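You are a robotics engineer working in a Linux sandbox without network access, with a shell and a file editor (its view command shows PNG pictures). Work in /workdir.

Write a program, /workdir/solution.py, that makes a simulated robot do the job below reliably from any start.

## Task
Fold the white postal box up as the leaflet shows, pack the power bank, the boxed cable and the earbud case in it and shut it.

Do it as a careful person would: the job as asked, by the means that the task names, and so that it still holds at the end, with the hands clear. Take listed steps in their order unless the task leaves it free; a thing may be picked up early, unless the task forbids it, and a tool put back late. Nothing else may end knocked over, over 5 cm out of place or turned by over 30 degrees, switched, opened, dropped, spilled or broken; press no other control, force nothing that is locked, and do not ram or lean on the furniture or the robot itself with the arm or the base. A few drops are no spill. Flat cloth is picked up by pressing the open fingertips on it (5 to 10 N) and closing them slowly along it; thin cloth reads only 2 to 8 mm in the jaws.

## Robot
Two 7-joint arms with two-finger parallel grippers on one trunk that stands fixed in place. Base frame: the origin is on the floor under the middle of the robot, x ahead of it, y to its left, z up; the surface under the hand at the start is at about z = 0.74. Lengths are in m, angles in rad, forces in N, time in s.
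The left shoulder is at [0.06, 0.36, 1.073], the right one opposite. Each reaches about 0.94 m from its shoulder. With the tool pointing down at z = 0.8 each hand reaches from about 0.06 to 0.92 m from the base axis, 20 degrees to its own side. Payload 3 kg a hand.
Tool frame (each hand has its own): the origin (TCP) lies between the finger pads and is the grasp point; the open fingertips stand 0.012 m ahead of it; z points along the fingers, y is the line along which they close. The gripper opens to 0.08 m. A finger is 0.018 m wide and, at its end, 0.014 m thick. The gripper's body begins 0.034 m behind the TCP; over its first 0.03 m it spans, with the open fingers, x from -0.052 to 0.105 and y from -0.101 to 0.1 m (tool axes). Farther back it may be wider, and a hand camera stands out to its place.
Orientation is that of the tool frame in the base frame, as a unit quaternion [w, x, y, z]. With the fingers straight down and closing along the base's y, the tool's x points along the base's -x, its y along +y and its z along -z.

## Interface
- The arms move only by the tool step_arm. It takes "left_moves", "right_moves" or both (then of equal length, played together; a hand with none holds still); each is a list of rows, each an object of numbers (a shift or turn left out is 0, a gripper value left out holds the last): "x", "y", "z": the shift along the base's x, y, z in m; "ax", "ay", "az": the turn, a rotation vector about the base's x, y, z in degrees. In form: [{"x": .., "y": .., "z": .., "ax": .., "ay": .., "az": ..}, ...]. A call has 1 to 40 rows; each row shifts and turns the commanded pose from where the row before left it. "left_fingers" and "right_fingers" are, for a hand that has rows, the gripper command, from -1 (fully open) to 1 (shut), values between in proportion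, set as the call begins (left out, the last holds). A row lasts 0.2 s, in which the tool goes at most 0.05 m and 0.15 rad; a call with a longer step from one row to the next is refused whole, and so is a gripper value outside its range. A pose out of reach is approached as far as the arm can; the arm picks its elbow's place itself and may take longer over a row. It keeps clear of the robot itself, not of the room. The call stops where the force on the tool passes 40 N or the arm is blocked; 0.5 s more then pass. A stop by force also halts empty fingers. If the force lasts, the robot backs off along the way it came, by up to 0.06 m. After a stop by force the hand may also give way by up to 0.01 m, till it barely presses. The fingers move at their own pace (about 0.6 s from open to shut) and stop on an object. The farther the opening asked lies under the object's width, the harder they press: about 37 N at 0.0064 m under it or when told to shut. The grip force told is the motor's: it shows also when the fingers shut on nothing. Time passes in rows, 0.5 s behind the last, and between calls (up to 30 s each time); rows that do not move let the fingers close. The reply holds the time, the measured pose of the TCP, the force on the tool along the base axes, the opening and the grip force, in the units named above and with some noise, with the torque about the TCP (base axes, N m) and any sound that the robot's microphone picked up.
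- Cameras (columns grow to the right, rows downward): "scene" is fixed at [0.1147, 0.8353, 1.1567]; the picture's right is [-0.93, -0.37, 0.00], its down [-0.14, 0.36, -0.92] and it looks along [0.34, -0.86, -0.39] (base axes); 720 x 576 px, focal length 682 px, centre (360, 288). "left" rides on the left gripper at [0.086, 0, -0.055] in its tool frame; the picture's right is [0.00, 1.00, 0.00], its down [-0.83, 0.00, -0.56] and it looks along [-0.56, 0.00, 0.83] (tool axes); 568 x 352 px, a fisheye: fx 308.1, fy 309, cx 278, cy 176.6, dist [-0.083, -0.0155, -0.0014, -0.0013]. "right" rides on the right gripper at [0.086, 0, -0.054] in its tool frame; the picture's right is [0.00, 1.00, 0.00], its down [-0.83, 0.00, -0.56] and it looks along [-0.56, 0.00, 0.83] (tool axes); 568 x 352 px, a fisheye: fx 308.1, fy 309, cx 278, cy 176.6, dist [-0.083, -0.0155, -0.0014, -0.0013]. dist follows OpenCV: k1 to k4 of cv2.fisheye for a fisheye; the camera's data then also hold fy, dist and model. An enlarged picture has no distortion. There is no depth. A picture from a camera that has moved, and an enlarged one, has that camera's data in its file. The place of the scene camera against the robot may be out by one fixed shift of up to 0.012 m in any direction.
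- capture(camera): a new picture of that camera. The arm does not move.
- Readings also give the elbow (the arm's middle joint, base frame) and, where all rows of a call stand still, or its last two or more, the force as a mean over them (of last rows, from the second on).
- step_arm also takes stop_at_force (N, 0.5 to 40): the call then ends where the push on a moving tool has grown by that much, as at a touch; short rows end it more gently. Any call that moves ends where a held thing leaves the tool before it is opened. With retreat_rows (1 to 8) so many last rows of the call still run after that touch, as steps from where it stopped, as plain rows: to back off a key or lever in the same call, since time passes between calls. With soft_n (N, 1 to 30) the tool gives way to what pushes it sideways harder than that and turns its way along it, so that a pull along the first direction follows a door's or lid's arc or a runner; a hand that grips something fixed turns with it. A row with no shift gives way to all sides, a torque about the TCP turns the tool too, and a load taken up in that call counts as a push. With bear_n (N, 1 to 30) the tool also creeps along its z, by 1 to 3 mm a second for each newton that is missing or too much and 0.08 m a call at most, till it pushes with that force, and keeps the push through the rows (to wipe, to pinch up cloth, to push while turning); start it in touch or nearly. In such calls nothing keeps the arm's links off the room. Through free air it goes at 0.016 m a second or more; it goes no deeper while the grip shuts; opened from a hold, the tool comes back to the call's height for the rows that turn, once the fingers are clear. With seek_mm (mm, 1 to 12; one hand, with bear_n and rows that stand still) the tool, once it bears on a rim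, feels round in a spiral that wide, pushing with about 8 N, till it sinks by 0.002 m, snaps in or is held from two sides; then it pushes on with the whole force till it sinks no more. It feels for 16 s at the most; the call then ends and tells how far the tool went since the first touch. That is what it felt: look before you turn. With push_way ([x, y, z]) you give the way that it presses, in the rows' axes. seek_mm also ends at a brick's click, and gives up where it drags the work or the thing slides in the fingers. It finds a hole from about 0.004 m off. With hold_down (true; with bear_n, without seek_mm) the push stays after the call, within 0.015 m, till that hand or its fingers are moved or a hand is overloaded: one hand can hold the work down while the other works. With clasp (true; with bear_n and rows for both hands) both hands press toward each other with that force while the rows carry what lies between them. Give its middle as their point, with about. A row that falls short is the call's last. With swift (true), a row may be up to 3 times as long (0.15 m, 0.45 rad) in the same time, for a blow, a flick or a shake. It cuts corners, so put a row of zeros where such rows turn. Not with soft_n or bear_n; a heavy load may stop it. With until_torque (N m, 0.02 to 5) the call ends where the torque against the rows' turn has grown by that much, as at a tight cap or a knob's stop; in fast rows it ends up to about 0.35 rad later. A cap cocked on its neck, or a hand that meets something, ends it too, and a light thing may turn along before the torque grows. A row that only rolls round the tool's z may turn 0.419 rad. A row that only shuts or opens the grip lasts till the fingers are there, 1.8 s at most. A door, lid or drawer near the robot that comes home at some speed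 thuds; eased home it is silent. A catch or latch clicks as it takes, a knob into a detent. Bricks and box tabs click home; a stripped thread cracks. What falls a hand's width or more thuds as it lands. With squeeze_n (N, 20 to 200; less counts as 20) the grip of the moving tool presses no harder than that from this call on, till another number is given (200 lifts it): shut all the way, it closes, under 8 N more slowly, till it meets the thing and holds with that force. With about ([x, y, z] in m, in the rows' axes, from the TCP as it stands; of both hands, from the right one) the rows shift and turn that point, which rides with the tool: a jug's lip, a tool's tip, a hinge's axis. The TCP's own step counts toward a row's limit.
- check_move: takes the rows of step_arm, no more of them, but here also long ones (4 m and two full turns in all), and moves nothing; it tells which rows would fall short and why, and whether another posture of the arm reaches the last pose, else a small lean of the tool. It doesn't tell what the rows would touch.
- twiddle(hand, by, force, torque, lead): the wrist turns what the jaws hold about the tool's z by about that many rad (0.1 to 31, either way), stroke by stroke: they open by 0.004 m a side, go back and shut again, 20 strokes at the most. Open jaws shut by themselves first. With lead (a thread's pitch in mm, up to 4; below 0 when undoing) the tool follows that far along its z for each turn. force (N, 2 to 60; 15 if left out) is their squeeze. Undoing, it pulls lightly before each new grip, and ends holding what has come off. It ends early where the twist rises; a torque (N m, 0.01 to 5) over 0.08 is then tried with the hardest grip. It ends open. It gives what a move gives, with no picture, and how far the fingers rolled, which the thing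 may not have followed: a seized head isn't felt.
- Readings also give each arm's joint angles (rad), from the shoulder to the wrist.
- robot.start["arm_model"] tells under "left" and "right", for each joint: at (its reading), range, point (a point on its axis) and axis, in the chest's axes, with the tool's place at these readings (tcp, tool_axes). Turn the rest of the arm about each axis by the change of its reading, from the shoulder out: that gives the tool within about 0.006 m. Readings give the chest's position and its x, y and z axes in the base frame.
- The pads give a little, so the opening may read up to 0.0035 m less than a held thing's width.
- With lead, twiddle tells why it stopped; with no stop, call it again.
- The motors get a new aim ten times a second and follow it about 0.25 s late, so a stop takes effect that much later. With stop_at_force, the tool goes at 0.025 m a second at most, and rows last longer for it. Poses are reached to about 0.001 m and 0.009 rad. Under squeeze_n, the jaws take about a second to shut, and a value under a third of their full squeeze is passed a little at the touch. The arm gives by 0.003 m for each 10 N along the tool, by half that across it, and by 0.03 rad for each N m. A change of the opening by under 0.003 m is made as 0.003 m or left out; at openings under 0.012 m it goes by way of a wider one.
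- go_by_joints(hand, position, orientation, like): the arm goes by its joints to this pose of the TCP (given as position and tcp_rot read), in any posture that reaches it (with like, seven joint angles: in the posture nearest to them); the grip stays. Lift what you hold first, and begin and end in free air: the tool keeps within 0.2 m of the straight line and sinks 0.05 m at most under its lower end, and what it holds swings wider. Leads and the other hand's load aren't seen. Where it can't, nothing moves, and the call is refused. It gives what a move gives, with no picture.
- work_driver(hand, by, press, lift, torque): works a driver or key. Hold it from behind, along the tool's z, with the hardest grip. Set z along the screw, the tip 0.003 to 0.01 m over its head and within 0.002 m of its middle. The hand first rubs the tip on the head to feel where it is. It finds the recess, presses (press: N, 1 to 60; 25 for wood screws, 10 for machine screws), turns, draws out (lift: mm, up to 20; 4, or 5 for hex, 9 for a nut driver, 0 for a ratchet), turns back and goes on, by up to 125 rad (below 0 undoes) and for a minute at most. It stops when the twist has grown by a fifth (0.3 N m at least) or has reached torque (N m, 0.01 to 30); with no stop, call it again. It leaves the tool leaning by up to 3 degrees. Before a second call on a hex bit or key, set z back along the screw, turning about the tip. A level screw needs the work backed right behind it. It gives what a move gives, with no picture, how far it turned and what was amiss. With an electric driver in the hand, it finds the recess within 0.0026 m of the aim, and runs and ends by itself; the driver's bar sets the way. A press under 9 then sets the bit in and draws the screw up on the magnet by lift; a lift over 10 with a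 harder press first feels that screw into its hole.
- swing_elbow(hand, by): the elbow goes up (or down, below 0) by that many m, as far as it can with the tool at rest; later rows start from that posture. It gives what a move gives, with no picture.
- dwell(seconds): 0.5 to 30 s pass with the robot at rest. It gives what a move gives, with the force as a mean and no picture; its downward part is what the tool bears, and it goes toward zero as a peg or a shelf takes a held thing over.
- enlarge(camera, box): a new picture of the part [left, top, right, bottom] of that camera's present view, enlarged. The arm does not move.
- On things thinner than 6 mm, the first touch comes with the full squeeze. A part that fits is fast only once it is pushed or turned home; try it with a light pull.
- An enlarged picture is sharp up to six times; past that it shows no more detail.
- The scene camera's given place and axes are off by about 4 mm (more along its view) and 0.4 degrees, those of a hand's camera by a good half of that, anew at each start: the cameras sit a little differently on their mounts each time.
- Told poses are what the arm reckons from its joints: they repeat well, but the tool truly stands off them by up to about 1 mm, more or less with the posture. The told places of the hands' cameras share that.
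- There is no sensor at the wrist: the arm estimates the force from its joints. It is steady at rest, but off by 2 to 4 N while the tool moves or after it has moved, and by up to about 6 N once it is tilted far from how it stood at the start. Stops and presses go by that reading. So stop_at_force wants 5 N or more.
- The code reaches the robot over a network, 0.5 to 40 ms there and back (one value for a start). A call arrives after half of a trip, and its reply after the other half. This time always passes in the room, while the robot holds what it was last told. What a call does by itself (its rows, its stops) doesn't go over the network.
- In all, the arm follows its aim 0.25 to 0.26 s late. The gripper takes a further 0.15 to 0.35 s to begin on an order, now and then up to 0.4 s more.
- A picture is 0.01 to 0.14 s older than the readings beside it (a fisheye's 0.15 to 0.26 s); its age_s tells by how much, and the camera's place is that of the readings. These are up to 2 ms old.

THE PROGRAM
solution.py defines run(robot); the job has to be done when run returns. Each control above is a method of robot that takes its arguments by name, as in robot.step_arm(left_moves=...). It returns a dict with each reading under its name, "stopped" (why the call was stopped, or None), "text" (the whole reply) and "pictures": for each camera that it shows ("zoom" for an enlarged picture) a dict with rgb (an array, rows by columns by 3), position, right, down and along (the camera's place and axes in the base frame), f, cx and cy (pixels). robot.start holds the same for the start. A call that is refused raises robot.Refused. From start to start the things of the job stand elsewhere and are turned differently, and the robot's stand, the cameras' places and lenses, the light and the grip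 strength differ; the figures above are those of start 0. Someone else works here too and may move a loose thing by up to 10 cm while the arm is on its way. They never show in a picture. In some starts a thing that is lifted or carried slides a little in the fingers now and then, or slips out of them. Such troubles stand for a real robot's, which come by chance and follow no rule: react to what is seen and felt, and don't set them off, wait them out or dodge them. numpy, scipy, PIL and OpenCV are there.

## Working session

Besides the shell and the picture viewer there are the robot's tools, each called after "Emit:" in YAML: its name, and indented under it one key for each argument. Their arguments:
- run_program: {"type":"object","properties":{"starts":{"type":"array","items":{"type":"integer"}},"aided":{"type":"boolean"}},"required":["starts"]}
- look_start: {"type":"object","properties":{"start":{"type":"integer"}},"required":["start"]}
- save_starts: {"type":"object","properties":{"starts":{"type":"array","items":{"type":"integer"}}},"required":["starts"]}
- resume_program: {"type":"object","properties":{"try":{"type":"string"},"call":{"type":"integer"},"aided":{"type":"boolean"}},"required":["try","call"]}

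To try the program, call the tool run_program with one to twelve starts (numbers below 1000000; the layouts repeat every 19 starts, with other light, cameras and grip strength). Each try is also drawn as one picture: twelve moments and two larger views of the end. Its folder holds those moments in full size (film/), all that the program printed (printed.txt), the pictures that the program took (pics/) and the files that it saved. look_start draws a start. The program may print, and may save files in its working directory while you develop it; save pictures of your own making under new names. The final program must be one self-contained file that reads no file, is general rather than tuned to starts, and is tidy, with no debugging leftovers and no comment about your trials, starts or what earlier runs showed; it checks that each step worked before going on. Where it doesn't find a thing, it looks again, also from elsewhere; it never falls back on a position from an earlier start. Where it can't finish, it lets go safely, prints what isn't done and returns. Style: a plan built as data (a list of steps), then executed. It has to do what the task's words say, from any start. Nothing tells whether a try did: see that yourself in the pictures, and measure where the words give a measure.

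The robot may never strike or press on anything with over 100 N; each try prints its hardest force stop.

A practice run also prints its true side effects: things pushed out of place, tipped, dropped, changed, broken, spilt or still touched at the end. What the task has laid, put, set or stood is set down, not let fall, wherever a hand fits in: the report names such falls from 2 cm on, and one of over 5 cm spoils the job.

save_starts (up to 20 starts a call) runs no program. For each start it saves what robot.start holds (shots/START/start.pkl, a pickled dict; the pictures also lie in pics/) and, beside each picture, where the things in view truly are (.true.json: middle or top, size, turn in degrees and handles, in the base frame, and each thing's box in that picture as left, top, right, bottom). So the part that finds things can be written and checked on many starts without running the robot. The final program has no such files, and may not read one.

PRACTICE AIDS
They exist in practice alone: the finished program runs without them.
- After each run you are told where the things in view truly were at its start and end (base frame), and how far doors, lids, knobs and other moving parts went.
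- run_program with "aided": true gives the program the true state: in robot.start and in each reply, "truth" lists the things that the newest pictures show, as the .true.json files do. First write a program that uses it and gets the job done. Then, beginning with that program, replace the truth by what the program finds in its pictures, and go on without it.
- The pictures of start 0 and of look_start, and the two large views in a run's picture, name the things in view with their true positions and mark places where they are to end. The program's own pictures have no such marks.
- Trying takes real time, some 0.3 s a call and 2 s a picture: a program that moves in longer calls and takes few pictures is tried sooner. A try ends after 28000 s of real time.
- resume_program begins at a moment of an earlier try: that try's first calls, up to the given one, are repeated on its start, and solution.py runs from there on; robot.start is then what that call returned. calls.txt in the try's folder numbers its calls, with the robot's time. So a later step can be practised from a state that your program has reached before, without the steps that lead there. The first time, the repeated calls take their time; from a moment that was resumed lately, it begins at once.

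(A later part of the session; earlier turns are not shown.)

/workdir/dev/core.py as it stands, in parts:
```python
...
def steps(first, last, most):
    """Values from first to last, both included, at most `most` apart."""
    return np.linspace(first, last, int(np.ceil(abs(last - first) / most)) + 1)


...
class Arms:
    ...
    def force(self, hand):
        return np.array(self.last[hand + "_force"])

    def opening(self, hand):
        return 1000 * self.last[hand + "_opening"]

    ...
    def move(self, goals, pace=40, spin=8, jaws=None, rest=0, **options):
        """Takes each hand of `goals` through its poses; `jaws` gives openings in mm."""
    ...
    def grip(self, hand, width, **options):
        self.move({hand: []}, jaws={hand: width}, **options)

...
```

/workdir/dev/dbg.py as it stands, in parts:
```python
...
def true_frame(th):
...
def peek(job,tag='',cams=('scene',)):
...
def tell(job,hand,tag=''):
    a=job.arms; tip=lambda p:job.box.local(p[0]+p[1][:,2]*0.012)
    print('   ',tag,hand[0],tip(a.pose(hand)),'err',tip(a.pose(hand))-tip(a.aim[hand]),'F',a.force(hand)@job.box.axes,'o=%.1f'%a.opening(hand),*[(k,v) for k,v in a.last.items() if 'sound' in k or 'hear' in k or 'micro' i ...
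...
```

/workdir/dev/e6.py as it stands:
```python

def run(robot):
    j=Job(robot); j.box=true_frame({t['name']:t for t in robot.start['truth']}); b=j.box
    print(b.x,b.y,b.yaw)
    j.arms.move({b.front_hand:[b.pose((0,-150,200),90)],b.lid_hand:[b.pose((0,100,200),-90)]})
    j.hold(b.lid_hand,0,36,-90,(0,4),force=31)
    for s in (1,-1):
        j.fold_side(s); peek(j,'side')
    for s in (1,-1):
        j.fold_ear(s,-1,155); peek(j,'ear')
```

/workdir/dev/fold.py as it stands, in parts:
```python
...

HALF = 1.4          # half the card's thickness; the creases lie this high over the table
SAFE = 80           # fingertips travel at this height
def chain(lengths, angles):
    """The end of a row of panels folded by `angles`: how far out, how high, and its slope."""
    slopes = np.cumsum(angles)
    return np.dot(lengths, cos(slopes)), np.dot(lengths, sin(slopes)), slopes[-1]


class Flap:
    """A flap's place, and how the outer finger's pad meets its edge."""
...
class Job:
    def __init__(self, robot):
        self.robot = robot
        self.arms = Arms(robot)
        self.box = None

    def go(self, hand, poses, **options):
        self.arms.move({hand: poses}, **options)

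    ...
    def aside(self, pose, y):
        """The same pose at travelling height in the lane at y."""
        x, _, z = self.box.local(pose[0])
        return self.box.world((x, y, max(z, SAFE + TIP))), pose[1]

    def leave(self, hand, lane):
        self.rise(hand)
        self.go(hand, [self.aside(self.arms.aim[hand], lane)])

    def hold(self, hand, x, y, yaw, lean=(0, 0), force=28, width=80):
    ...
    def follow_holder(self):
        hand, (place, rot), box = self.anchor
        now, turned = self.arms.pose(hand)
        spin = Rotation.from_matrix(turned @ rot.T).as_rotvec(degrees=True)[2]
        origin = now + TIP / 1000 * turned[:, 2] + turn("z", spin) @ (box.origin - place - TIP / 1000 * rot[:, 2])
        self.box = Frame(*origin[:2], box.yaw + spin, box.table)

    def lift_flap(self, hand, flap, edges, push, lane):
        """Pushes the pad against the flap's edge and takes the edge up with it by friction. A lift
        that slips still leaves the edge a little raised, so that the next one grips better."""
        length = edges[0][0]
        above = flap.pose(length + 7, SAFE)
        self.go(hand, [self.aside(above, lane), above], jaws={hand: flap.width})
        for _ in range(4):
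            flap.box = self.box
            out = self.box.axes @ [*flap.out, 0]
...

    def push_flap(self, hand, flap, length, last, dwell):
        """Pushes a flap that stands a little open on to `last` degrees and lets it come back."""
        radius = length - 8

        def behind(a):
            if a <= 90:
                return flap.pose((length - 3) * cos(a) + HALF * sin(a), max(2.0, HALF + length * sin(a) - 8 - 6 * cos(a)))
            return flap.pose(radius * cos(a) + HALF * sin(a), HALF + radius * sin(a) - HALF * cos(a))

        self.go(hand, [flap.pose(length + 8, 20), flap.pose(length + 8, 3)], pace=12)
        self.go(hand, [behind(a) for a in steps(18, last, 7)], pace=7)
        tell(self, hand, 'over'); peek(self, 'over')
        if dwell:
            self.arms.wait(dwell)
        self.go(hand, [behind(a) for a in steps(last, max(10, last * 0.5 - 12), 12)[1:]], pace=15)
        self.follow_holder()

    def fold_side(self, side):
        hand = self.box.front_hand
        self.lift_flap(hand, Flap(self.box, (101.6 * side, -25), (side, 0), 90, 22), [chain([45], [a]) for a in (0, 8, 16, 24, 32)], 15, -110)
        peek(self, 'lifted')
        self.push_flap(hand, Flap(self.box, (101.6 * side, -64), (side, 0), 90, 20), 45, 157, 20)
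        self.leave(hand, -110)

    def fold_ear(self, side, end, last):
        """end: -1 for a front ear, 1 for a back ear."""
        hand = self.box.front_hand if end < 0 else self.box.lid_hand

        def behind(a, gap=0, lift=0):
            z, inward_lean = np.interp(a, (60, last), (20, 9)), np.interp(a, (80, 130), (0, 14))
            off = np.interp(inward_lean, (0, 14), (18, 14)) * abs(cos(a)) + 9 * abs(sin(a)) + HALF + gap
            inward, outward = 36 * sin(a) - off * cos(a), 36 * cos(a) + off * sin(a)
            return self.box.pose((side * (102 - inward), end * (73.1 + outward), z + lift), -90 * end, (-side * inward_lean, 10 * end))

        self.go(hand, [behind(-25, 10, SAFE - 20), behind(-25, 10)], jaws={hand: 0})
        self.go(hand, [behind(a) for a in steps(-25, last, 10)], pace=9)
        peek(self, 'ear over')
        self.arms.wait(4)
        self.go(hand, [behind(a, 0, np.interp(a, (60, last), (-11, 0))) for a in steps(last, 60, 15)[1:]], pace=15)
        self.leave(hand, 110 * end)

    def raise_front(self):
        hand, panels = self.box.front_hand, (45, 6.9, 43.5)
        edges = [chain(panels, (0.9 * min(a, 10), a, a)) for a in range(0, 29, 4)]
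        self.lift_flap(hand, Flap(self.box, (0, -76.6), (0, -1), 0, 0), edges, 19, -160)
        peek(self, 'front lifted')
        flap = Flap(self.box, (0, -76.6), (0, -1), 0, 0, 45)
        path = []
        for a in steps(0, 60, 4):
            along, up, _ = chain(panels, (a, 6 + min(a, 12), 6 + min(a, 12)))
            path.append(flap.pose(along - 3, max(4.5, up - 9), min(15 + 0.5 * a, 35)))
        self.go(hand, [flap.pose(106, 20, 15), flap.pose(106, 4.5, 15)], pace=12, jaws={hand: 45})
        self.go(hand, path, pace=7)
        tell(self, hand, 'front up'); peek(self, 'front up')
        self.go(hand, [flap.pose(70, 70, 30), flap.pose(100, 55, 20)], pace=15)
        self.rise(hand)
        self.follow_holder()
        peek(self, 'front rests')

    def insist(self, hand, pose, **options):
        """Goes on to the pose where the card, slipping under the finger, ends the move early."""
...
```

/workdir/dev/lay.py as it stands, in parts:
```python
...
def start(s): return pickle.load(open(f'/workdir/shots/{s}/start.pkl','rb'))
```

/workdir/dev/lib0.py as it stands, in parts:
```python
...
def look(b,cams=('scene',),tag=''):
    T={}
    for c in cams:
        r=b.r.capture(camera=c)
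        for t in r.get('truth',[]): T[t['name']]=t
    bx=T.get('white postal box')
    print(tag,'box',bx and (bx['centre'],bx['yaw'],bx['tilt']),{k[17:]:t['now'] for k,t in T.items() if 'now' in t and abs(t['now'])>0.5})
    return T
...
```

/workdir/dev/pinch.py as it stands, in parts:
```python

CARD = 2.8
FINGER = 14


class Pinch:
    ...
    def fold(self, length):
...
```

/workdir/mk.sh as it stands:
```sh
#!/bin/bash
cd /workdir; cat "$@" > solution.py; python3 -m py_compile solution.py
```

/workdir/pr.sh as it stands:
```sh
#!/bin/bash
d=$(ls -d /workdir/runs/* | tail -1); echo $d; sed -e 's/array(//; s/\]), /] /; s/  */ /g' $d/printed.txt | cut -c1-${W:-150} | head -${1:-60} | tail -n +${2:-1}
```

```bash
cd /workdir && cp dev/fold.py dev/fold_old.py && python3 - <<'EOF'
s=open('dev/fold.py').read()
i=s.index('    def lift_flap'); k=s.index('    def push_flap')
s=s[:i]+'''    def look(self):
        T = peek(self, 'look')
        self.box = true_frame(T)
        if self.anchor:
            self.anchor = self.anchor[0], self.arms.pose(self.anchor[0]), self.box

    def lift_flap(self, hand, edge, out, yaw, last=18, force=26):
        """One finger pins the card while the other's pad is pressed to the flap's edge; tilting
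        the hand then takes that edge up by friction. Returns the tilt up to which it held."""
        arms, out = self.arms, np.array(out)
        pin = np.array(edge) - (80 + FINGER - 6) * out
        sink, twist, held = 0.4 * force, 0, 0

        def pose(width, tilt, up):
            return self.box.pose((*pin, up), yaw, -tilt * out, -(width / 2 + FINGER) * out)

        def lean(width, tilt, ask):
            nonlocal sink, twist
            sink += np.clip(0.35 * (force - arms.force(hand)[2]), -3, 3)
            self.insist(hand, pose(width, tilt + 1 + twist, CARD - sink), pace=3, spin=2, jaws={hand: ask})
            tilted = np.degrees(np.arcsin(arms.pose(hand)[1][:, 2] @ self.box.axes @ [*out, 0]))
            twist = np.clip(twist + 0.7 * (tilt - tilted), -1, 2)

        self.go(hand, [pose(80, -1.8, SAFE), pose(80, -1.8, 9)], pace=25, jaws={hand: 80}, squeeze_n=20)
        self.go(hand, [pose(80, -1.8, CARD - sink)], pace=3, rest=1)
        for _ in range(4):
            ask = arms.opening(hand) - 4.5
            lean(ask + 2, -1.5, ask)
            if arms.opening(hand) > ask + 1.5:
                break
        for tilt in steps(-1.5, last, 4)[1:]:
            lean(arms.opening(hand) - tilt / 12, tilt, arms.opening(hand) - 4.5)
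            if arms.last[hand + "_grasp_force"] < 3:
                break
            held = tilt
        tell(self, hand, 'held %.0f' % held); peek(self, 'carried')
        for width, tilt in np.linspace((arms.opening(hand), tilt), (80, tilt - 8), 3)[1:]:
            lean(width, tilt, width)
        self.go(hand, [pose(80, tilt, 8)], pace=5)
        self.go(hand, [pose(80, 0, SAFE)], pace=25)
        return held

'''+s[k:]
i=s.index('    def fold_side'); k=s.index('    def fold_ear')
s=s[:i]+'''    def fold_side(self, side):
        hand = self.box.front_hand
        flap = Flap(self.box, (101.6 * side, -62), (side, 0), 90, 20)
        above = flap.pose(53, SAFE)
        self.go(hand, [self.aside(above, -110), above], jaws={hand: 80})
        self.push_flap(hand, flap, 45, 157, 20)
        self.leave(hand, -110)

'''+s[k:]
s=s.replace("HALF = 1.4 ","CARD = 2.8\nFINGER = 14\nHALF = 1.4 ").replace("        self.box = None\n","        self.box = self.anchor = None\n")
s=s.replace('''        edges = [chain(panels, (0.9 * min(a, 10), a, a)) for a in range(0, 29, 4)]
        self.lift_flap(hand, Flap(self.box, (0, -76.6), (0, -1), 0, 0), edges, 19, -160)
''','''        self.lift_flap(hand, (0, -172), (0, -1), 0, 20)
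        self.follow_holder()
''')
open('dev/fold.py','w').write(s)
open('dev/e6.py','w').write('''
def run(robot):
    j=Job(robot); j.box=true_frame({t['name']:t for t in robot.start['truth']}); b=j.box
    print(b.x,b.y,b.yaw); W,L=b.front_hand,b.lid_hand
    j.arms.move({W:[b.pose((0,-50,200),90)],L:[b.pose((0,250,250),-90)]})
    for s in (1,-1):
        j.lift_flap(W,(146.5*s,0),(s,0),90); j.look()
    j.leave(W,-130)
    j.hold(L,0,55,-90,(0,4),force=28); j.look()
    for s in (1,-1):
        j.fold_side(s); peek(j,'side')
    j.look()
    for s in (1,-1):
        j.fold_ear(s,-1,155); peek(j,'ear')
''')
EOF
./mk.sh dev/core.py dev/dbg.py dev/fold.py dev/e6.py
```

```text
(no output)
```

Emit:
run_program:
  starts: [5]
  aided: true

```text
start 5: the program crashed; ended at 121 s after 61 calls; force stops 4, the hardest at 40 N; side effects: post box is still touched; post box right front ear is still touched; picture: runs/035_start5/film.png
truly, at the start (base frame, m): white postal box middle [0.451, 0.046, 0.741], turned 2.0 degrees; power bank middle [0.5, 0.49, 0.75], turned 94.0 degrees; white postal box inside top [0.451, 0.047, 0.743], turned 2.0 degrees; boxed cable middle [0.575, -0.237, 0.75], turned 54.0 degrees; earbud case middle [0.457, -0.36, 0.75], turned -166.0 degrees; white postal box right lid wing middle [0.558, 0.246, 0.741], turned to 0.0 degrees (shut 90.0, open 0.0); box leaflet middle [0.844, 0.251, 0.873], turned -95.0 degrees; white postal box inner wall middle [0.457, -0.105, 0.741], turned to 0.0 degrees (shut 90.0, open 0.0); white postal box right back ear middle [0.572, 0.149, 0.741], turned to 0.0 degrees (shut 90.0, open 0.0); white postal box wall top middle [0.456, -0.079, 0.741], turned to -0.0 degrees (shut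 90.0, open 0.0); white postal box right front ear middle [0.579, -0.052, 0.741], turned to -0.0 degrees (shut 90.0, open 0.0); white postal box front wall middle [0.455, -0.054, 0.741], turned to -0.0 degrees (shut 90.0, open 0.0); white postal box lid middle [0.444, 0.239, 0.741], turned to 0.0 degrees (shut 90.0, open 0.0); white postal box lid flap middle [0.441, 0.328, 0.741], turned to 0.0 degrees (shut 90.0, open 0.0); white postal box back wall middle [0.448, 0.145, 0.741], turned to -0.0 degrees (shut 90.0, open 0.0); white postal box right side middle [0.575, 0.05, 0.741], turned to 0.0 degrees (shut 90.0, open 0.0)
truly, at the end (base frame, m): white postal box middle [0.47, 0.05, 0.741], turned 3.0 degrees; power bank middle [0.5, 0.49, 0.75], turned 94.0 degrees; white postal box inside top [0.47, 0.052, 0.743], turned 3.0 degrees; boxed cable middle [0.575, -0.237, 0.75], turned 54.0 degrees; white postal box right front ear middle [0.583, -0.046, 0.763], turned to -3.9 degrees (shut 90.0, open 0.0); white postal box back wall middle [0.466, 0.149, 0.742], turned to 0.0 degrees (shut 90.0, open 0.0); white postal box right side middle [0.577, 0.055, 0.764], turned to 77.0 degrees (shut 90.0, open 0.0); white postal box right back ear middle [0.578, 0.153, 0.762], turned to -13.3 degrees (shut 90.0, open 0.0); white postal box left back ear middle [0.342, 0.143, 0.745], turned to 0.1 degrees (shut 90.0, open 0.0); white postal box left side middle [0.347, 0.044, 0.745], turned to 8.2 degrees (shut 90.0, open 0.0); white postal box lid middle [0.461, 0.243, 0.741], turned to -0.0 degrees (shut 90.0, open 0.0); white postal box front wall middle [0.475, -0.049, 0.742], turned to 0.0 degrees (shut 90.0, open 0.0); white postal box wall top middle [0.476, -0.075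, 0.742], turned to -0.0 degrees (shut 90.0, open 0.0); white postal box inner wall middle [0.477, -0.1, 0.742], turned to -0.0 degrees (shut 90.0, open 0.0); white postal box right lid wing middle [0.575, 0.252, 0.742], turned to 0.0 degrees (shut 90.0, open 0.0); white postal box left lid wing middle [0.347, 0.241, 0.742], turned to 0.0 degrees (shut 90.0, open 0.0)
truly, parts that move: white postal box right lid wing turns from 90 (shut) to 0 (open) degrees: 0 at the start, 0 to 0 on the way, 0 at the end; white postal box inner wall turns from 90 (shut) to 0 (open) degrees: 0 at the start, 0 to 0 on the way, -0 at the end; white postal box right back ear turns from 90 (shut) to 0 (open) degrees: 0 at the start, -27.9 to 0 on the way, -13.3 at the end; white postal box wall top turns from 90 (shut) to 0 (open) degrees: -0 at the start, -0 to -0 on the way, -0 at the end; white postal box right front ear turns from 90 (shut) to 0 (open) degrees: -0 at the start, -27.9 to -0 on the way, -3.9 at the end; white postal box front wall turns from 90 (shut) to 0 (open) degrees: -0 at the start, -0 to -0 on the way, 0 at the end; white postal box lid turns from 90 (shut) to 0 (open) degrees: 0 at the start, 0 to 0 on the way, -0 at the end; white postal box lid flap turns from 90 (shut) to 0 (open) degrees: 0 at the start, 0 to 0 on the way, 0 at the end
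-0. ,  1.5,  2. ]), 2.0, 0) rside=12
   !! the arm stopped: stopped in row 1 (right hand): the force on the tool passed its limit at 40 N (the readings are from after the stop); the commanded pose is now the measured one
   !! the arm stopped: stopped in row 1 (right hand): the force on the tool passed its limit at 40 N (the readings are from after the stop); the commanded pose is now the measured one
   !! the arm stopped: stopped in row 2 (right hand): the force on the tool passed its limit at 40 N (the readings are from after the stop); the commanded pose is now the measured one
    held 0 r [-103.8    1.5    4.2] err [2.  1.5 9.6] F [-2.3 -2.4 22.3] o=61.2
  ## carried t=37 (array([11.7,  1.7,  1. ]), 2.0, 0) lside=1 rside=12
  ## look t=42 (array([17.7,  2.5,  2. ]), 2.0, 0) lside=1 rside=12
    hold l [ 1.3 53.9  3.6] err [ 4.1 -2.7 12.2] F [-2.6  1.2 26.6] o=79.9
  ## look t=51 (array([ 0.8, -0.4,  1. ]), 2.0, 0) rside=12 lside=1
    over r [ 32.5 -54.7  29. ] err [ 4.2 -0.7  7.2] F [ 4.1 -1.3 13. ] o=79.9
  ## over t=60 (array([-0.6,  0.2,  1. ]), 2.0, 0) rfear=-13 rside=142 rbear=-13 lside=1
  ## side t=85 (array([0.1, 0.5, 1. ]), 2.0, 0) rfear=-13 rbear=-13 rside=87 lside=1
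    over r [-29.5 -54.   21.1] err [-1.2  0.  -0.7] F [ 1.9  0.  -0.5] o=79.9
  ## over t=94 (array([3.2, 1.4, 1. ]), 3.0, 0) lside=8 rbear=-13 rside=87 rfear=-13
  ## side t=119 (array([-0.2, -0.1,  1. ]), 3.0, 0) rbear=-13 rside=87 lside=8
  ## look t=119 (array([-0.2, -0.1,  1. ]), 3.0, 0) rbear=-13 rside=87 lside=8
Traceback (most recent call last):
  File "solution.py", line 375, in run
    j.fold_ear(s,-1,155); peek(j,'ear')
    ~~~~~~~~~~^^^^^^^^^^
  File "solution.py", line 300, in fold_ear
    self.go(hand, [behind(-25, 10, SAFE - 20), behind(-25, 10)], jaws={hand: 0})
    ~~~~~~~^^^^^^^^^^^^^^^^^^^^^^^^^^^^^^^^^^^^^^^^^^^^^^^^^^^^^^^^^^^^^^^^^^^^^
  File "solution.py", line 186, in go
    self.arms.move({hand: poses}, **options)
    ~~~~~~~~~~~~~~^^^^^^^^^^^^^^^^^^^^^^^^^^
  File "solution.py", line 84, in move
    raise Failed("the arm stopped: %s" % trouble)
<run_path>.Failed: the arm stopped: stopped in row 8 (right hand): the force on the tool passed its limit at 40 N (the readings are from after the stop); the commanded pose is now the measured one
```

```bash
cd /workdir && python3 - <<'EOF'
s=open('dev/fold.py').read()
old=s[s.index("        self.go(hand, [pose(80, -1.8, SAFE), pose(80, -1.8, 9)]"):s.index("        for tilt in steps(-1.5, last, 4)[1:]:")]
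s=s.replace(old,'''        self.go(hand, [pose(80, -1.8, SAFE)])
        arms.grip(hand, 80, squeeze_n=20)
        self.go(hand, [pose(80, -1.8, 9)], pace=25)
        self.go(hand, [pose(80, -1.8, CARD - 0.5)], pace=3)
        self.go(hand, [pose(74, -1.8, CARD - 0.5)], pace=1, jaws={hand: 74}, rest=1)
        tell(self, hand, 'light')
        self.go(hand, [pose(74, -0.8, CARD - sink)], pace=2, rest=1)
        tell(self, hand, 'landed')
        for _ in range(3):
            ask = arms.opening(hand) - 4.5
            lean(ask + 3.5, -1.5, ask)
            if arms.opening(hand) > ask + 1.5:
                break
''')
s=s.replace("0.4 * force, 0, 0","0.3 * force, 0, 0").replace("(tilt - tilted), -1, 2)\n","(tilt - tilted), -1, 2)\n            tell(self, hand, 'tilt %.1f/%.1f grip %.0f sink %.1f' % (tilt, tilted, arms.last[hand + '_grasp_force'], sink))\n")
s=s.replace("        self.go(hand, [behind(-25, 10, SAFE - 20), behind(-25, 10)], jaws={hand: 0})\n","        self.arms.grip(hand, 0)\n        self.go(hand, [behind(-25, 8, SAFE - 20), behind(-25, 8)])\n")
s=s.replace("        self.go(hand, [pose(80, 0, SAFE)], pace=25)","        self.go(hand, [pose(80, 0, SAFE)], pace=25, squeeze_n=200)")
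open('dev/fold.py','w').write(s)
EOF
./mk.sh dev/core.py dev/dbg.py dev/fold.py dev/e6.py
```

```text
(no output)
```

Emit:
run_program:
  starts: [5]
  aided: true

```text
start 5: the program ran to its end; ended at 152 s after 78 calls; force stops 2, the hardest at 40 N; side effects: post box is still touched; picture: runs/036_start5/film.png
truly, at the start (base frame, m): white postal box middle [0.451, 0.046, 0.741], turned 2.0 degrees; power bank middle [0.5, 0.49, 0.75], turned 94.0 degrees; white postal box inside top [0.451, 0.047, 0.743], turned 2.0 degrees; boxed cable middle [0.575, -0.237, 0.75], turned 54.0 degrees; earbud case middle [0.457, -0.36, 0.75], turned -166.0 degrees; white postal box right lid wing middle [0.558, 0.246, 0.741], turned to 0.0 degrees (shut 90.0, open 0.0); box leaflet middle [0.844, 0.251, 0.873], turned -95.0 degrees; white postal box inner wall middle [0.457, -0.105, 0.741], turned to 0.0 degrees (shut 90.0, open 0.0); white postal box right back ear middle [0.572, 0.149, 0.741], turned to 0.0 degrees (shut 90.0, open 0.0); white postal box wall top middle [0.456, -0.079, 0.741], turned to -0.0 degrees (shut 90.0, open 0.0); white postal box right front ear middle [0.579, -0.052, 0.741], turned to -0.0 degrees (shut 90.0, open 0.0); white postal box front wall middle [0.455, -0.054, 0.741], turned to -0.0 degrees (shut 90.0, open 0.0); white postal box lid middle [0.444, 0.239, 0.741], turned to 0.0 degrees (shut 90.0, open 0.0); white postal box lid flap middle [0.441, 0.328, 0.741], turned to 0.0 degrees (shut 90.0, open 0.0); white postal box back wall middle [0.448, 0.145, 0.741], turned to -0.0 degrees (shut 90.0, open 0.0); white postal box right side middle [0.575, 0.05, 0.741], turned to 0.0 degrees (shut 90.0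, open 0.0)
truly, at the end (base frame, m): white postal box middle [0.466, 0.049, 0.741], turned 3.0 degrees; power bank middle [0.5, 0.49, 0.75], turned 94.0 degrees; white postal box inside top [0.466, 0.051, 0.743], turned 3.0 degrees; boxed cable middle [0.575, -0.237, 0.75], turned 54.0 degrees; white postal box back wall middle [0.461, 0.149, 0.742], turned to 0.0 degrees (shut 90.0, open 0.0); white postal box left front ear middle [0.348, -0.059, 0.746], turned to 0.0 degrees (shut 90.0, open 0.0); white postal box front wall middle [0.471, -0.05, 0.742], turned to 0.0 degrees (shut 90.0, open 0.0); white postal box wall top middle [0.472, -0.076, 0.742], turned to -0.0 degrees (shut 90.0, open 0.0); white postal box inner wall middle [0.474, -0.101, 0.742], turned to -0.0 degrees (shut 90.0, open 0.0); white postal box left back ear middle [0.338, 0.142, 0.746], turned to 0.1 degrees (shut 90.0, open 0.0); white postal box right back ear middle [0.585, 0.154, 0.742], turned to 0.1 degrees (shut 90.0, open 0.0); white postal box left side middle [0.342, 0.043, 0.746], turned to 11.5 degrees (shut 90.0, open 0.0); white postal box right side middle [0.59, 0.056, 0.742], turned to 0.0 degrees (shut 90.0, open 0.0); white postal box lid middle [0.456, 0.242, 0.742], turned to -0.1 degrees (shut 90.0, open 0.0); white postal box right lid wing middle [0.57, 0.251, 0.742], turned to 0.0 degrees (shut 90.0, open 0.0); white postal box left lid wing middle [0.342, 0.24, 0.742], turned to 0.0 degrees (shut 90.0, open 0.0)
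truly, parts that move: white postal box right lid wing turns from 90 (shut) to 0 (open) degrees: 0 at the start, 0 to 0 on the way, 0 at the end; white postal box inner wall turns from 90 (shut) to 0 (open) degrees: 0 at the start, 0 to 0 on the way, -0 at the end; white postal box right back ear turns from 90 (shut) to 0 (open) degrees: 0 at the start, 0 to 0.1 on the way, 0.1 at the end; white postal box wall top turns from 90 (shut) to 0 (open) degrees: -0 at the start, -0 to -0 on the way, -0 at the end; white postal box right front ear turns from 90 (shut) to 0 (open) degrees: -0 at the start, -0 to 0.1 on the way, 0 at the end; white postal box front wall turns from 90 (shut) to 0 (open) degrees: -0 at the start, -0 to -0 on the way, 0 at the end; white postal box lid turns from 90 (shut) to 0 (open) degrees: 0 at the start, -0.1 to 0 on the way, -0.1 at the end; white postal box lid flap turns from 90 (shut) to 0 (open) degrees: 0 at the start, 0 to 0 on the way, 0 at the end
   1.    9.8] err [ 2.1  1.  12.7] F [ 0.2 -4.9 21.4] o=66.2
    held 6 r [108.5   1.    9.8] err [ 2.1  1.  12.7] F [ 0.2 -4.9 21.4] o=66.2
  ## carried t=17 (array([0.9, 0.4, 1. ]), 2.0, 0) 
    tilt 6.2/6.1 grip 0 sink 17.1 r [110.9   1.4   7.2] err [ 2.3  1.4 14.9] F [-1.  -6.2 28.7] o=72.7
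    tilt 2.2/2.0 grip 1 sink 16.2 r [114.    2.    4.4] err [ 1.6  2.  14.4] F [-3.  -4.5 25.5] o=79.9
  ## look t=22 (array([-1.1,  0.5,  2. ]), 2.0, 0) 
    light r [-109.5    0.5    2.1] err [-0.   0.5  1.4] F [-2.2 -0.2  3.7] o=74.9
    landed r [-109.2    0.8    1.9] err [0.3 0.8 7.6] F [-5.8 -7.2 20.6] o=74.2
    tilt -1.5/-1.7 grip 3 sink 9.7 r [-108.3    1.3    1.9] err [0.8 1.3 9.2] F [-4.4 -4.4 22.5] o=70.2
    tilt -1.5/-1.8 grip 4 sink 10.9 r [-106.8    2.3    1.7] err [ 0.3  2.3 10.1] F [-8.7 -4.1 25.8] o=67.3
   !! the arm stopped: stopped in row 3 (right hand): the force on the tool passed its limit at 40 N (the readings are from after the stop); the commanded pose is now the measured one
    tilt 2.4/2.7 grip 0 sink 11.0 r [-105.     2.7    4.5] err [0.9 2.7 9.6] F [-2.4 -0.2 22.8] o=62.6
    held 0 r [-105.     2.7    4.5] err [0.9 2.7 9.6] F [-2.4 -0.2 22.8] o=62.6
  ## carried t=35 (array([8.5, 3.2, 1. ]), 2.0, 0) 
    tilt -1.6/-1.7 grip 0 sink 12.1 r [-107.2    3.     1.8] err [ 0.9  3.  11.5] F [-1.3 -3.1 23.1] o=71.3
   !! the arm stopped: stopped in row 3 (right hand): the force on the tool passed its limit at 40 N (the readings are from after the stop); the commanded pose is now the measured one
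    tilt -5.6/-1.9 grip 0 sink 13.1 r [-106.7    2.9    1.9] err [ 5.6  2.9 16.3] F [10.5 -2.7 36.6] o=78.5
  ## look t=42 (array([14.5,  2.9,  2. ]), 3.0, 0) 
    hold l [ 0.8 54.4  3.6] err [ 3.2 -2.5 10.7] F [-2.   2.3 25.3] o=79.9
  ## look t=50 (array([-0.4, -0.3,  1. ]), 3.0, 0) 
    over r [ 28.6 -53.4  21.8] err [0.4 0.6 0. ] F [ 0.1  0.9 -0.1] o=79.9
  ## over t=60 (array([-1.4, -1. ,  1. ]), 2.0, 0) 
  ## side t=84 (array([0.2, 0.2, 1. ]), 2.0, 0) 
    over r [-28.8 -53.5  21.3] err [-0.6  0.5 -0.4] F [ 0.   0.3 -0.8] o=79.9
  ## over t=93 (array([4.3, 1.1, 1. ]), 3.0, 0) lside=12
  ## side t=118 (array([0.2, 0.1, 1. ]), 3.0, 0) lside=12
  ## look t=118 (array([0.2, 0.1, 1. ]), 3.0, 0) lside=12
  ## ear over t=126 (array([-0.3,  0.3,  1. ]), 3.0, 0) lside=12
  ## ear t=135 (array([-0.3,  0.3,  1. ]), 3.0, 0) lside=12
  ## ear over t=144 (array([-0.3, -0.7,  1. ]), 3.0, 0) lside=12
  ## ear t=152 (array([-0.3, -0.7,  1. ]), 3.0, 0) lside=12
```

```bash
cd /workdir && ./pr.sh 30
```

```text
/workdir/runs/036_start5
0.451077624807255 0.045550736176194484 2.0141324223966377
 light r [110.9 0. 1.8] err [1.4 0. 1.1] F [2. 1. 3.5] o=73.4
 landed r [110.9 0.3 1.6] err [1.5 0.3 7.3] F [ 0.5 -1.3 14.7] o=73.8
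 tilt -1.5/-1.1 grip 12 sink 10.8 r [111.3 0.4 1.9] err [ 2.4 0.4 10.3] F [-4.1 -4.1 19.9] o=71.6
 tilt 2.4/1.6 grip 18 sink 12.9 r [111.1 0.7 4. ] err [ 2.9 0.7 11.4] F [-0.6 -4.5 21.5] o=71.3
 tilt 6.3/6.1 grip 15 sink 14.5 r [110.5 0.8 7.2] err [ 3. 0.8 12.4] F [ 2.7 -4.5 23.1] o=70.6
 tilt 10.2/10.4 grip 0 sink 15.5 r [108.5 1. 9.8] err [ 2.1 1. 12.7] F [ 0.2 -4.9 21.4] o=66.2
 held 6 r [108.5 1. 9.8] err [ 2.1 1. 12.7] F [ 0.2 -4.9 21.4] o=66.2
 ## carried t=17 ([0.9, 0.4, 1. ] 2.0, 0) 
 tilt 6.2/6.1 grip 0 sink 17.1 r [110.9 1.4 7.2] err [ 2.3 1.4 14.9] F [-1. -6.2 28.7] o=72.7
 tilt 2.2/2.0 grip 1 sink 16.2 r [114. 2. 4.4] err [ 1.6 2. 14.4] F [-3. -4.5 25.5] o=79.9
 ## look t=22 ([-1.1, 0.5, 2. ] 2.0, 0) 
 light r [-109.5 0.5 2.1] err [-0. 0.5 1.4] F [-2.2 -0.2 3.7] o=74.9
 landed r [-109.2 0.8 1.9] err [0.3 0.8 7.6] F [-5.8 -7.2 20.6] o=74.2
 tilt -1.5/-1.7 grip 3 sink 9.7 r [-108.3 1.3 1.9] err [0.8 1.3 9.2] F [-4.4 -4.4 22.5] o=70.2
 tilt -1.5/-1.8 grip 4 sink 10.9 r [-106.8 2.3 1.7] err [ 0.3 2.3 10.1] F [-8.7 -4.1 25.8] o=67.3
 !! the arm stopped: stopped in row 3 (right hand): the force on the tool passed its limit at 40 N (the readings are from after the stop); the command
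 tilt 2.4/2.7 grip 0 sink 11.0 r [-105. 2.7 4.5] err [0.9 2.7 9.6] F [-2.4 -0.2 22.8] o=62.6
 held 0 r [-105. 2.7 4.5] err [0.9 2.7 9.6] F [-2.4 -0.2 22.8] o=62.6
 ## carried t=35 ([8.5, 3.2, 1. ] 2.0, 0) 
 tilt -1.6/-1.7 grip 0 sink 12.1 r [-107.2 3. 1.8] err [ 0.9 3. 11.5] F [-1.3 -3.1 23.1] o=71.3
 !! the arm stopped: stopped in row 3 (right hand): the force on the tool passed its limit at 40 N (the readings are from after the stop); the command
 tilt -5.6/-1.9 grip 0 sink 13.1 r [-106.7 2.9 1.9] err [ 5.6 2.9 16.3] F [10.5 -2.7 36.6] o=78.5
 ## look t=42 ([14.5, 2.9, 2. ] 3.0, 0) 
 hold l [ 0.8 54.4 3.6] err [ 3.2 -2.5 10.7] F [-2. 2.3 25.3] o=79.9
 ## look t=50 ([-0.4, -0.3, 1. ] 3.0, 0) 
 over r [ 28.6 -53.4 21.8] err [0.4 0.6 0. ] F [ 0.1 0.9 -0.1] o=79.9
 ## over t=60 ([-1.4, -1. , 1. ] 2.0, 0) 
 ## side t=84 ([0.2, 0.2, 1. ] 2.0, 0) 
 over r [-28.8 -53.5 21.3] err [-0.6 0.5 -0.4] F [ 0. 0.3 -0.8] o=79.9
```

```bash
cd /workdir && ls && ls dev runs | head -100 && cat dev/core.py
```

```text
__pycache__
dev
mk.sh
pics
pr.sh
runs
shots
solution.py
start0
summ.py
dev:
core.py
core_old.py
dbg.py
e1.py
e10.py
e11.py
e2.py
e3.py
e4.py
e5.py
e6.py
e7.py
e8.py
e9.py
fold.py
fold_old.py
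kin.py
lay.py
lib0.py
o1.py
o2.py
pinch.py
piv.py
vis0.py

runs:
002_start2
003_start15
004_start1
005_start1
006_start1
007_start1
008_start1
009_start1
010_start1
011_start12
012_start12
013_start18
014_start5
015_start5
016_start5
017_start5
018_start5
019_start5
020_start5
021_start5
022_start5
023_start5
024_start5
025_start5
026_start5
027_start5
028_start5
029_start5
030_start5
031_start5
032_start5
033_start5
034_start5
035_start5
036_start5
"""Fold the postal box, pack the three things in it and shut it."""
import cv2
import numpy as np
from scipy.spatial.transform import Rotation

HANDS = ("left", "right")
TABLE_Z = 0.74
DOWN = np.diag([-1.0, 1.0, -1.0])
TIP = 12            # the fingertips stand this far ahead of the TCP


def sin(degrees):
    return np.sin(np.radians(degrees))


def cos(degrees):
    return np.cos(np.radians(degrees))


def turn(axis, degrees):
    return Rotation.from_euler(axis, degrees, degrees=True).as_matrix()


def steps(first, last, most):
    """Values from first to last, both included, at most `most` apart."""
    return np.linspace(first, last, int(np.ceil(abs(last - first) / most)) + 1)


class Failed(Exception):
    """A step did not do what it should."""


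# ---------------------------------------------------------------- moving the arms

class Arms:
    """Turns lists of poses (place in m, rotation matrix) into rows for step_arm."""

    def __init__(self, robot):
        self.robot = robot
        self.last = robot.start
        self.aim = {hand: self.pose(hand) for hand in HANDS}

    def pose(self, hand):
        w, x, y, z = self.last[hand + "_tcp_rot"]
        return np.array(self.last[hand + "_position"]), Rotation.from_quat([x, y, z, w]).as_matrix()

    def force(self, hand):
        return np.array(self.last[hand + "_force"])

    def opening(self, hand):
        return 1000 * self.last[hand + "_opening"]

    def rows(self, hand, poses, pace, spin):
        """The poses passed row by row, no more than `pace` mm and `spin` degrees apart."""
        out, (p, r) = [], self.aim[hand]
        for q, s in poses:
            w = Rotation.from_matrix(s @ r.T).as_rotvec()
            n = int(np.ceil(max(1e-6, 1000 * np.linalg.norm(q - p) / pace, np.degrees(np.linalg.norm(w)) / spin)))
            out += [(p + (q - p) * k / n, Rotation.from_rotvec(w * k / n).as_matrix() @ r) for k in range(1, n + 1)]
            p, r = q, s
        return out

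    def deltas(self, hand, path):
        out, (p, r) = [], self.aim[hand]
        for q, s in path:
            w = Rotation.from_matrix(s @ r.T).as_rotvec(degrees=True)
            out.append(dict(zip(("x", "y", "z", "ax", "ay", "az"), map(float, (*(q - p), *w)))))
            p, r = q, s
        return out

    def move(self, goals, pace=40, spin=8, jaws=None, rest=0, **options):
        """Takes each hand of `goals` through its poses; `jaws` gives openings in mm."""
        paths = {hand: self.rows(hand, poses or [self.aim[hand]], pace, spin) for hand, poses in goals.items()}
        length = max(map(len, paths.values())) + rest
        paths = {hand: path + [path[-1]] * (length - len(path)) for hand, path in paths.items()}
        for hand, width in (jaws or {}).items():
            options[hand + "_fingers"] = float(1 - width / 40)
        for i in range(0, length, 40):
            moves = {hand + "_moves": self.deltas(hand, path[i:i + 40]) for hand, path in paths.items()}
            self.last = self.robot.step_arm(**moves, **options)
            trouble = self.last["stopped"] or next((v for k, v in self.last.items() if "out of reach" in k), None)
            if trouble:
                self.aim.update({hand: self.pose(hand) for hand in paths})
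                raise Failed("the arm stopped: %s" % trouble)
            self.aim.update({hand: path[i:i + 40][-1] for hand, path in paths.items()})

    def grip(self, hand, width, **options):
        self.move({hand: []}, jaws={hand: width}, **options)

    def wait(self, seconds):
        self.last = self.robot.dwell(seconds=seconds)


class Frame:
    """The box's own axes, in mm: origin on the table under the middle of its floor, x away from
    the robot, y toward the lid. With the lid on the robot's right they are a mirror image, and
    the two arms swap their parts."""

    def __init__(self, x, y, yaw, table=TABLE_Z):
        self.x, self.y, self.yaw, self.table = x, y, yaw, table
        self.mirror = 1 if cos(yaw) > 0 else -1
        self.origin = np.array([x, y, table])
        self.axes = turn("z", yaw) @ np.diag([self.mirror, 1, 1])
        self.lid_hand, self.front_hand = HANDS[::self.mirror]

    def world(self, point):
        return self.origin + np.asarray(point, float) @ self.axes.T / 1000

    def local(self, point):
        return 1000 * (np.asarray(point, float) - self.origin) @ self.axes

    def pose(self, point, yaw, lean=(0, 0), part=(0, 0)):
        """The tool's pose that puts a part of the fingertips at `point`. The fingers point down, the
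        camera is toward -x turned by `yaw`, and the wrist leans toward +x and +y by `lean` degrees.
        `part` is the way from the middle of the tips to that part, before the leaning."""
        tilt = turn("y", lean[0]) @ turn("x", -lean[1])
        place = np.asarray(point, float) - tilt @ [*part, -TIP]
        return self.world(place), self.axes @ tilt @ turn("z", yaw) @ DOWN @ np.diag([1, self.mirror, 1])
```

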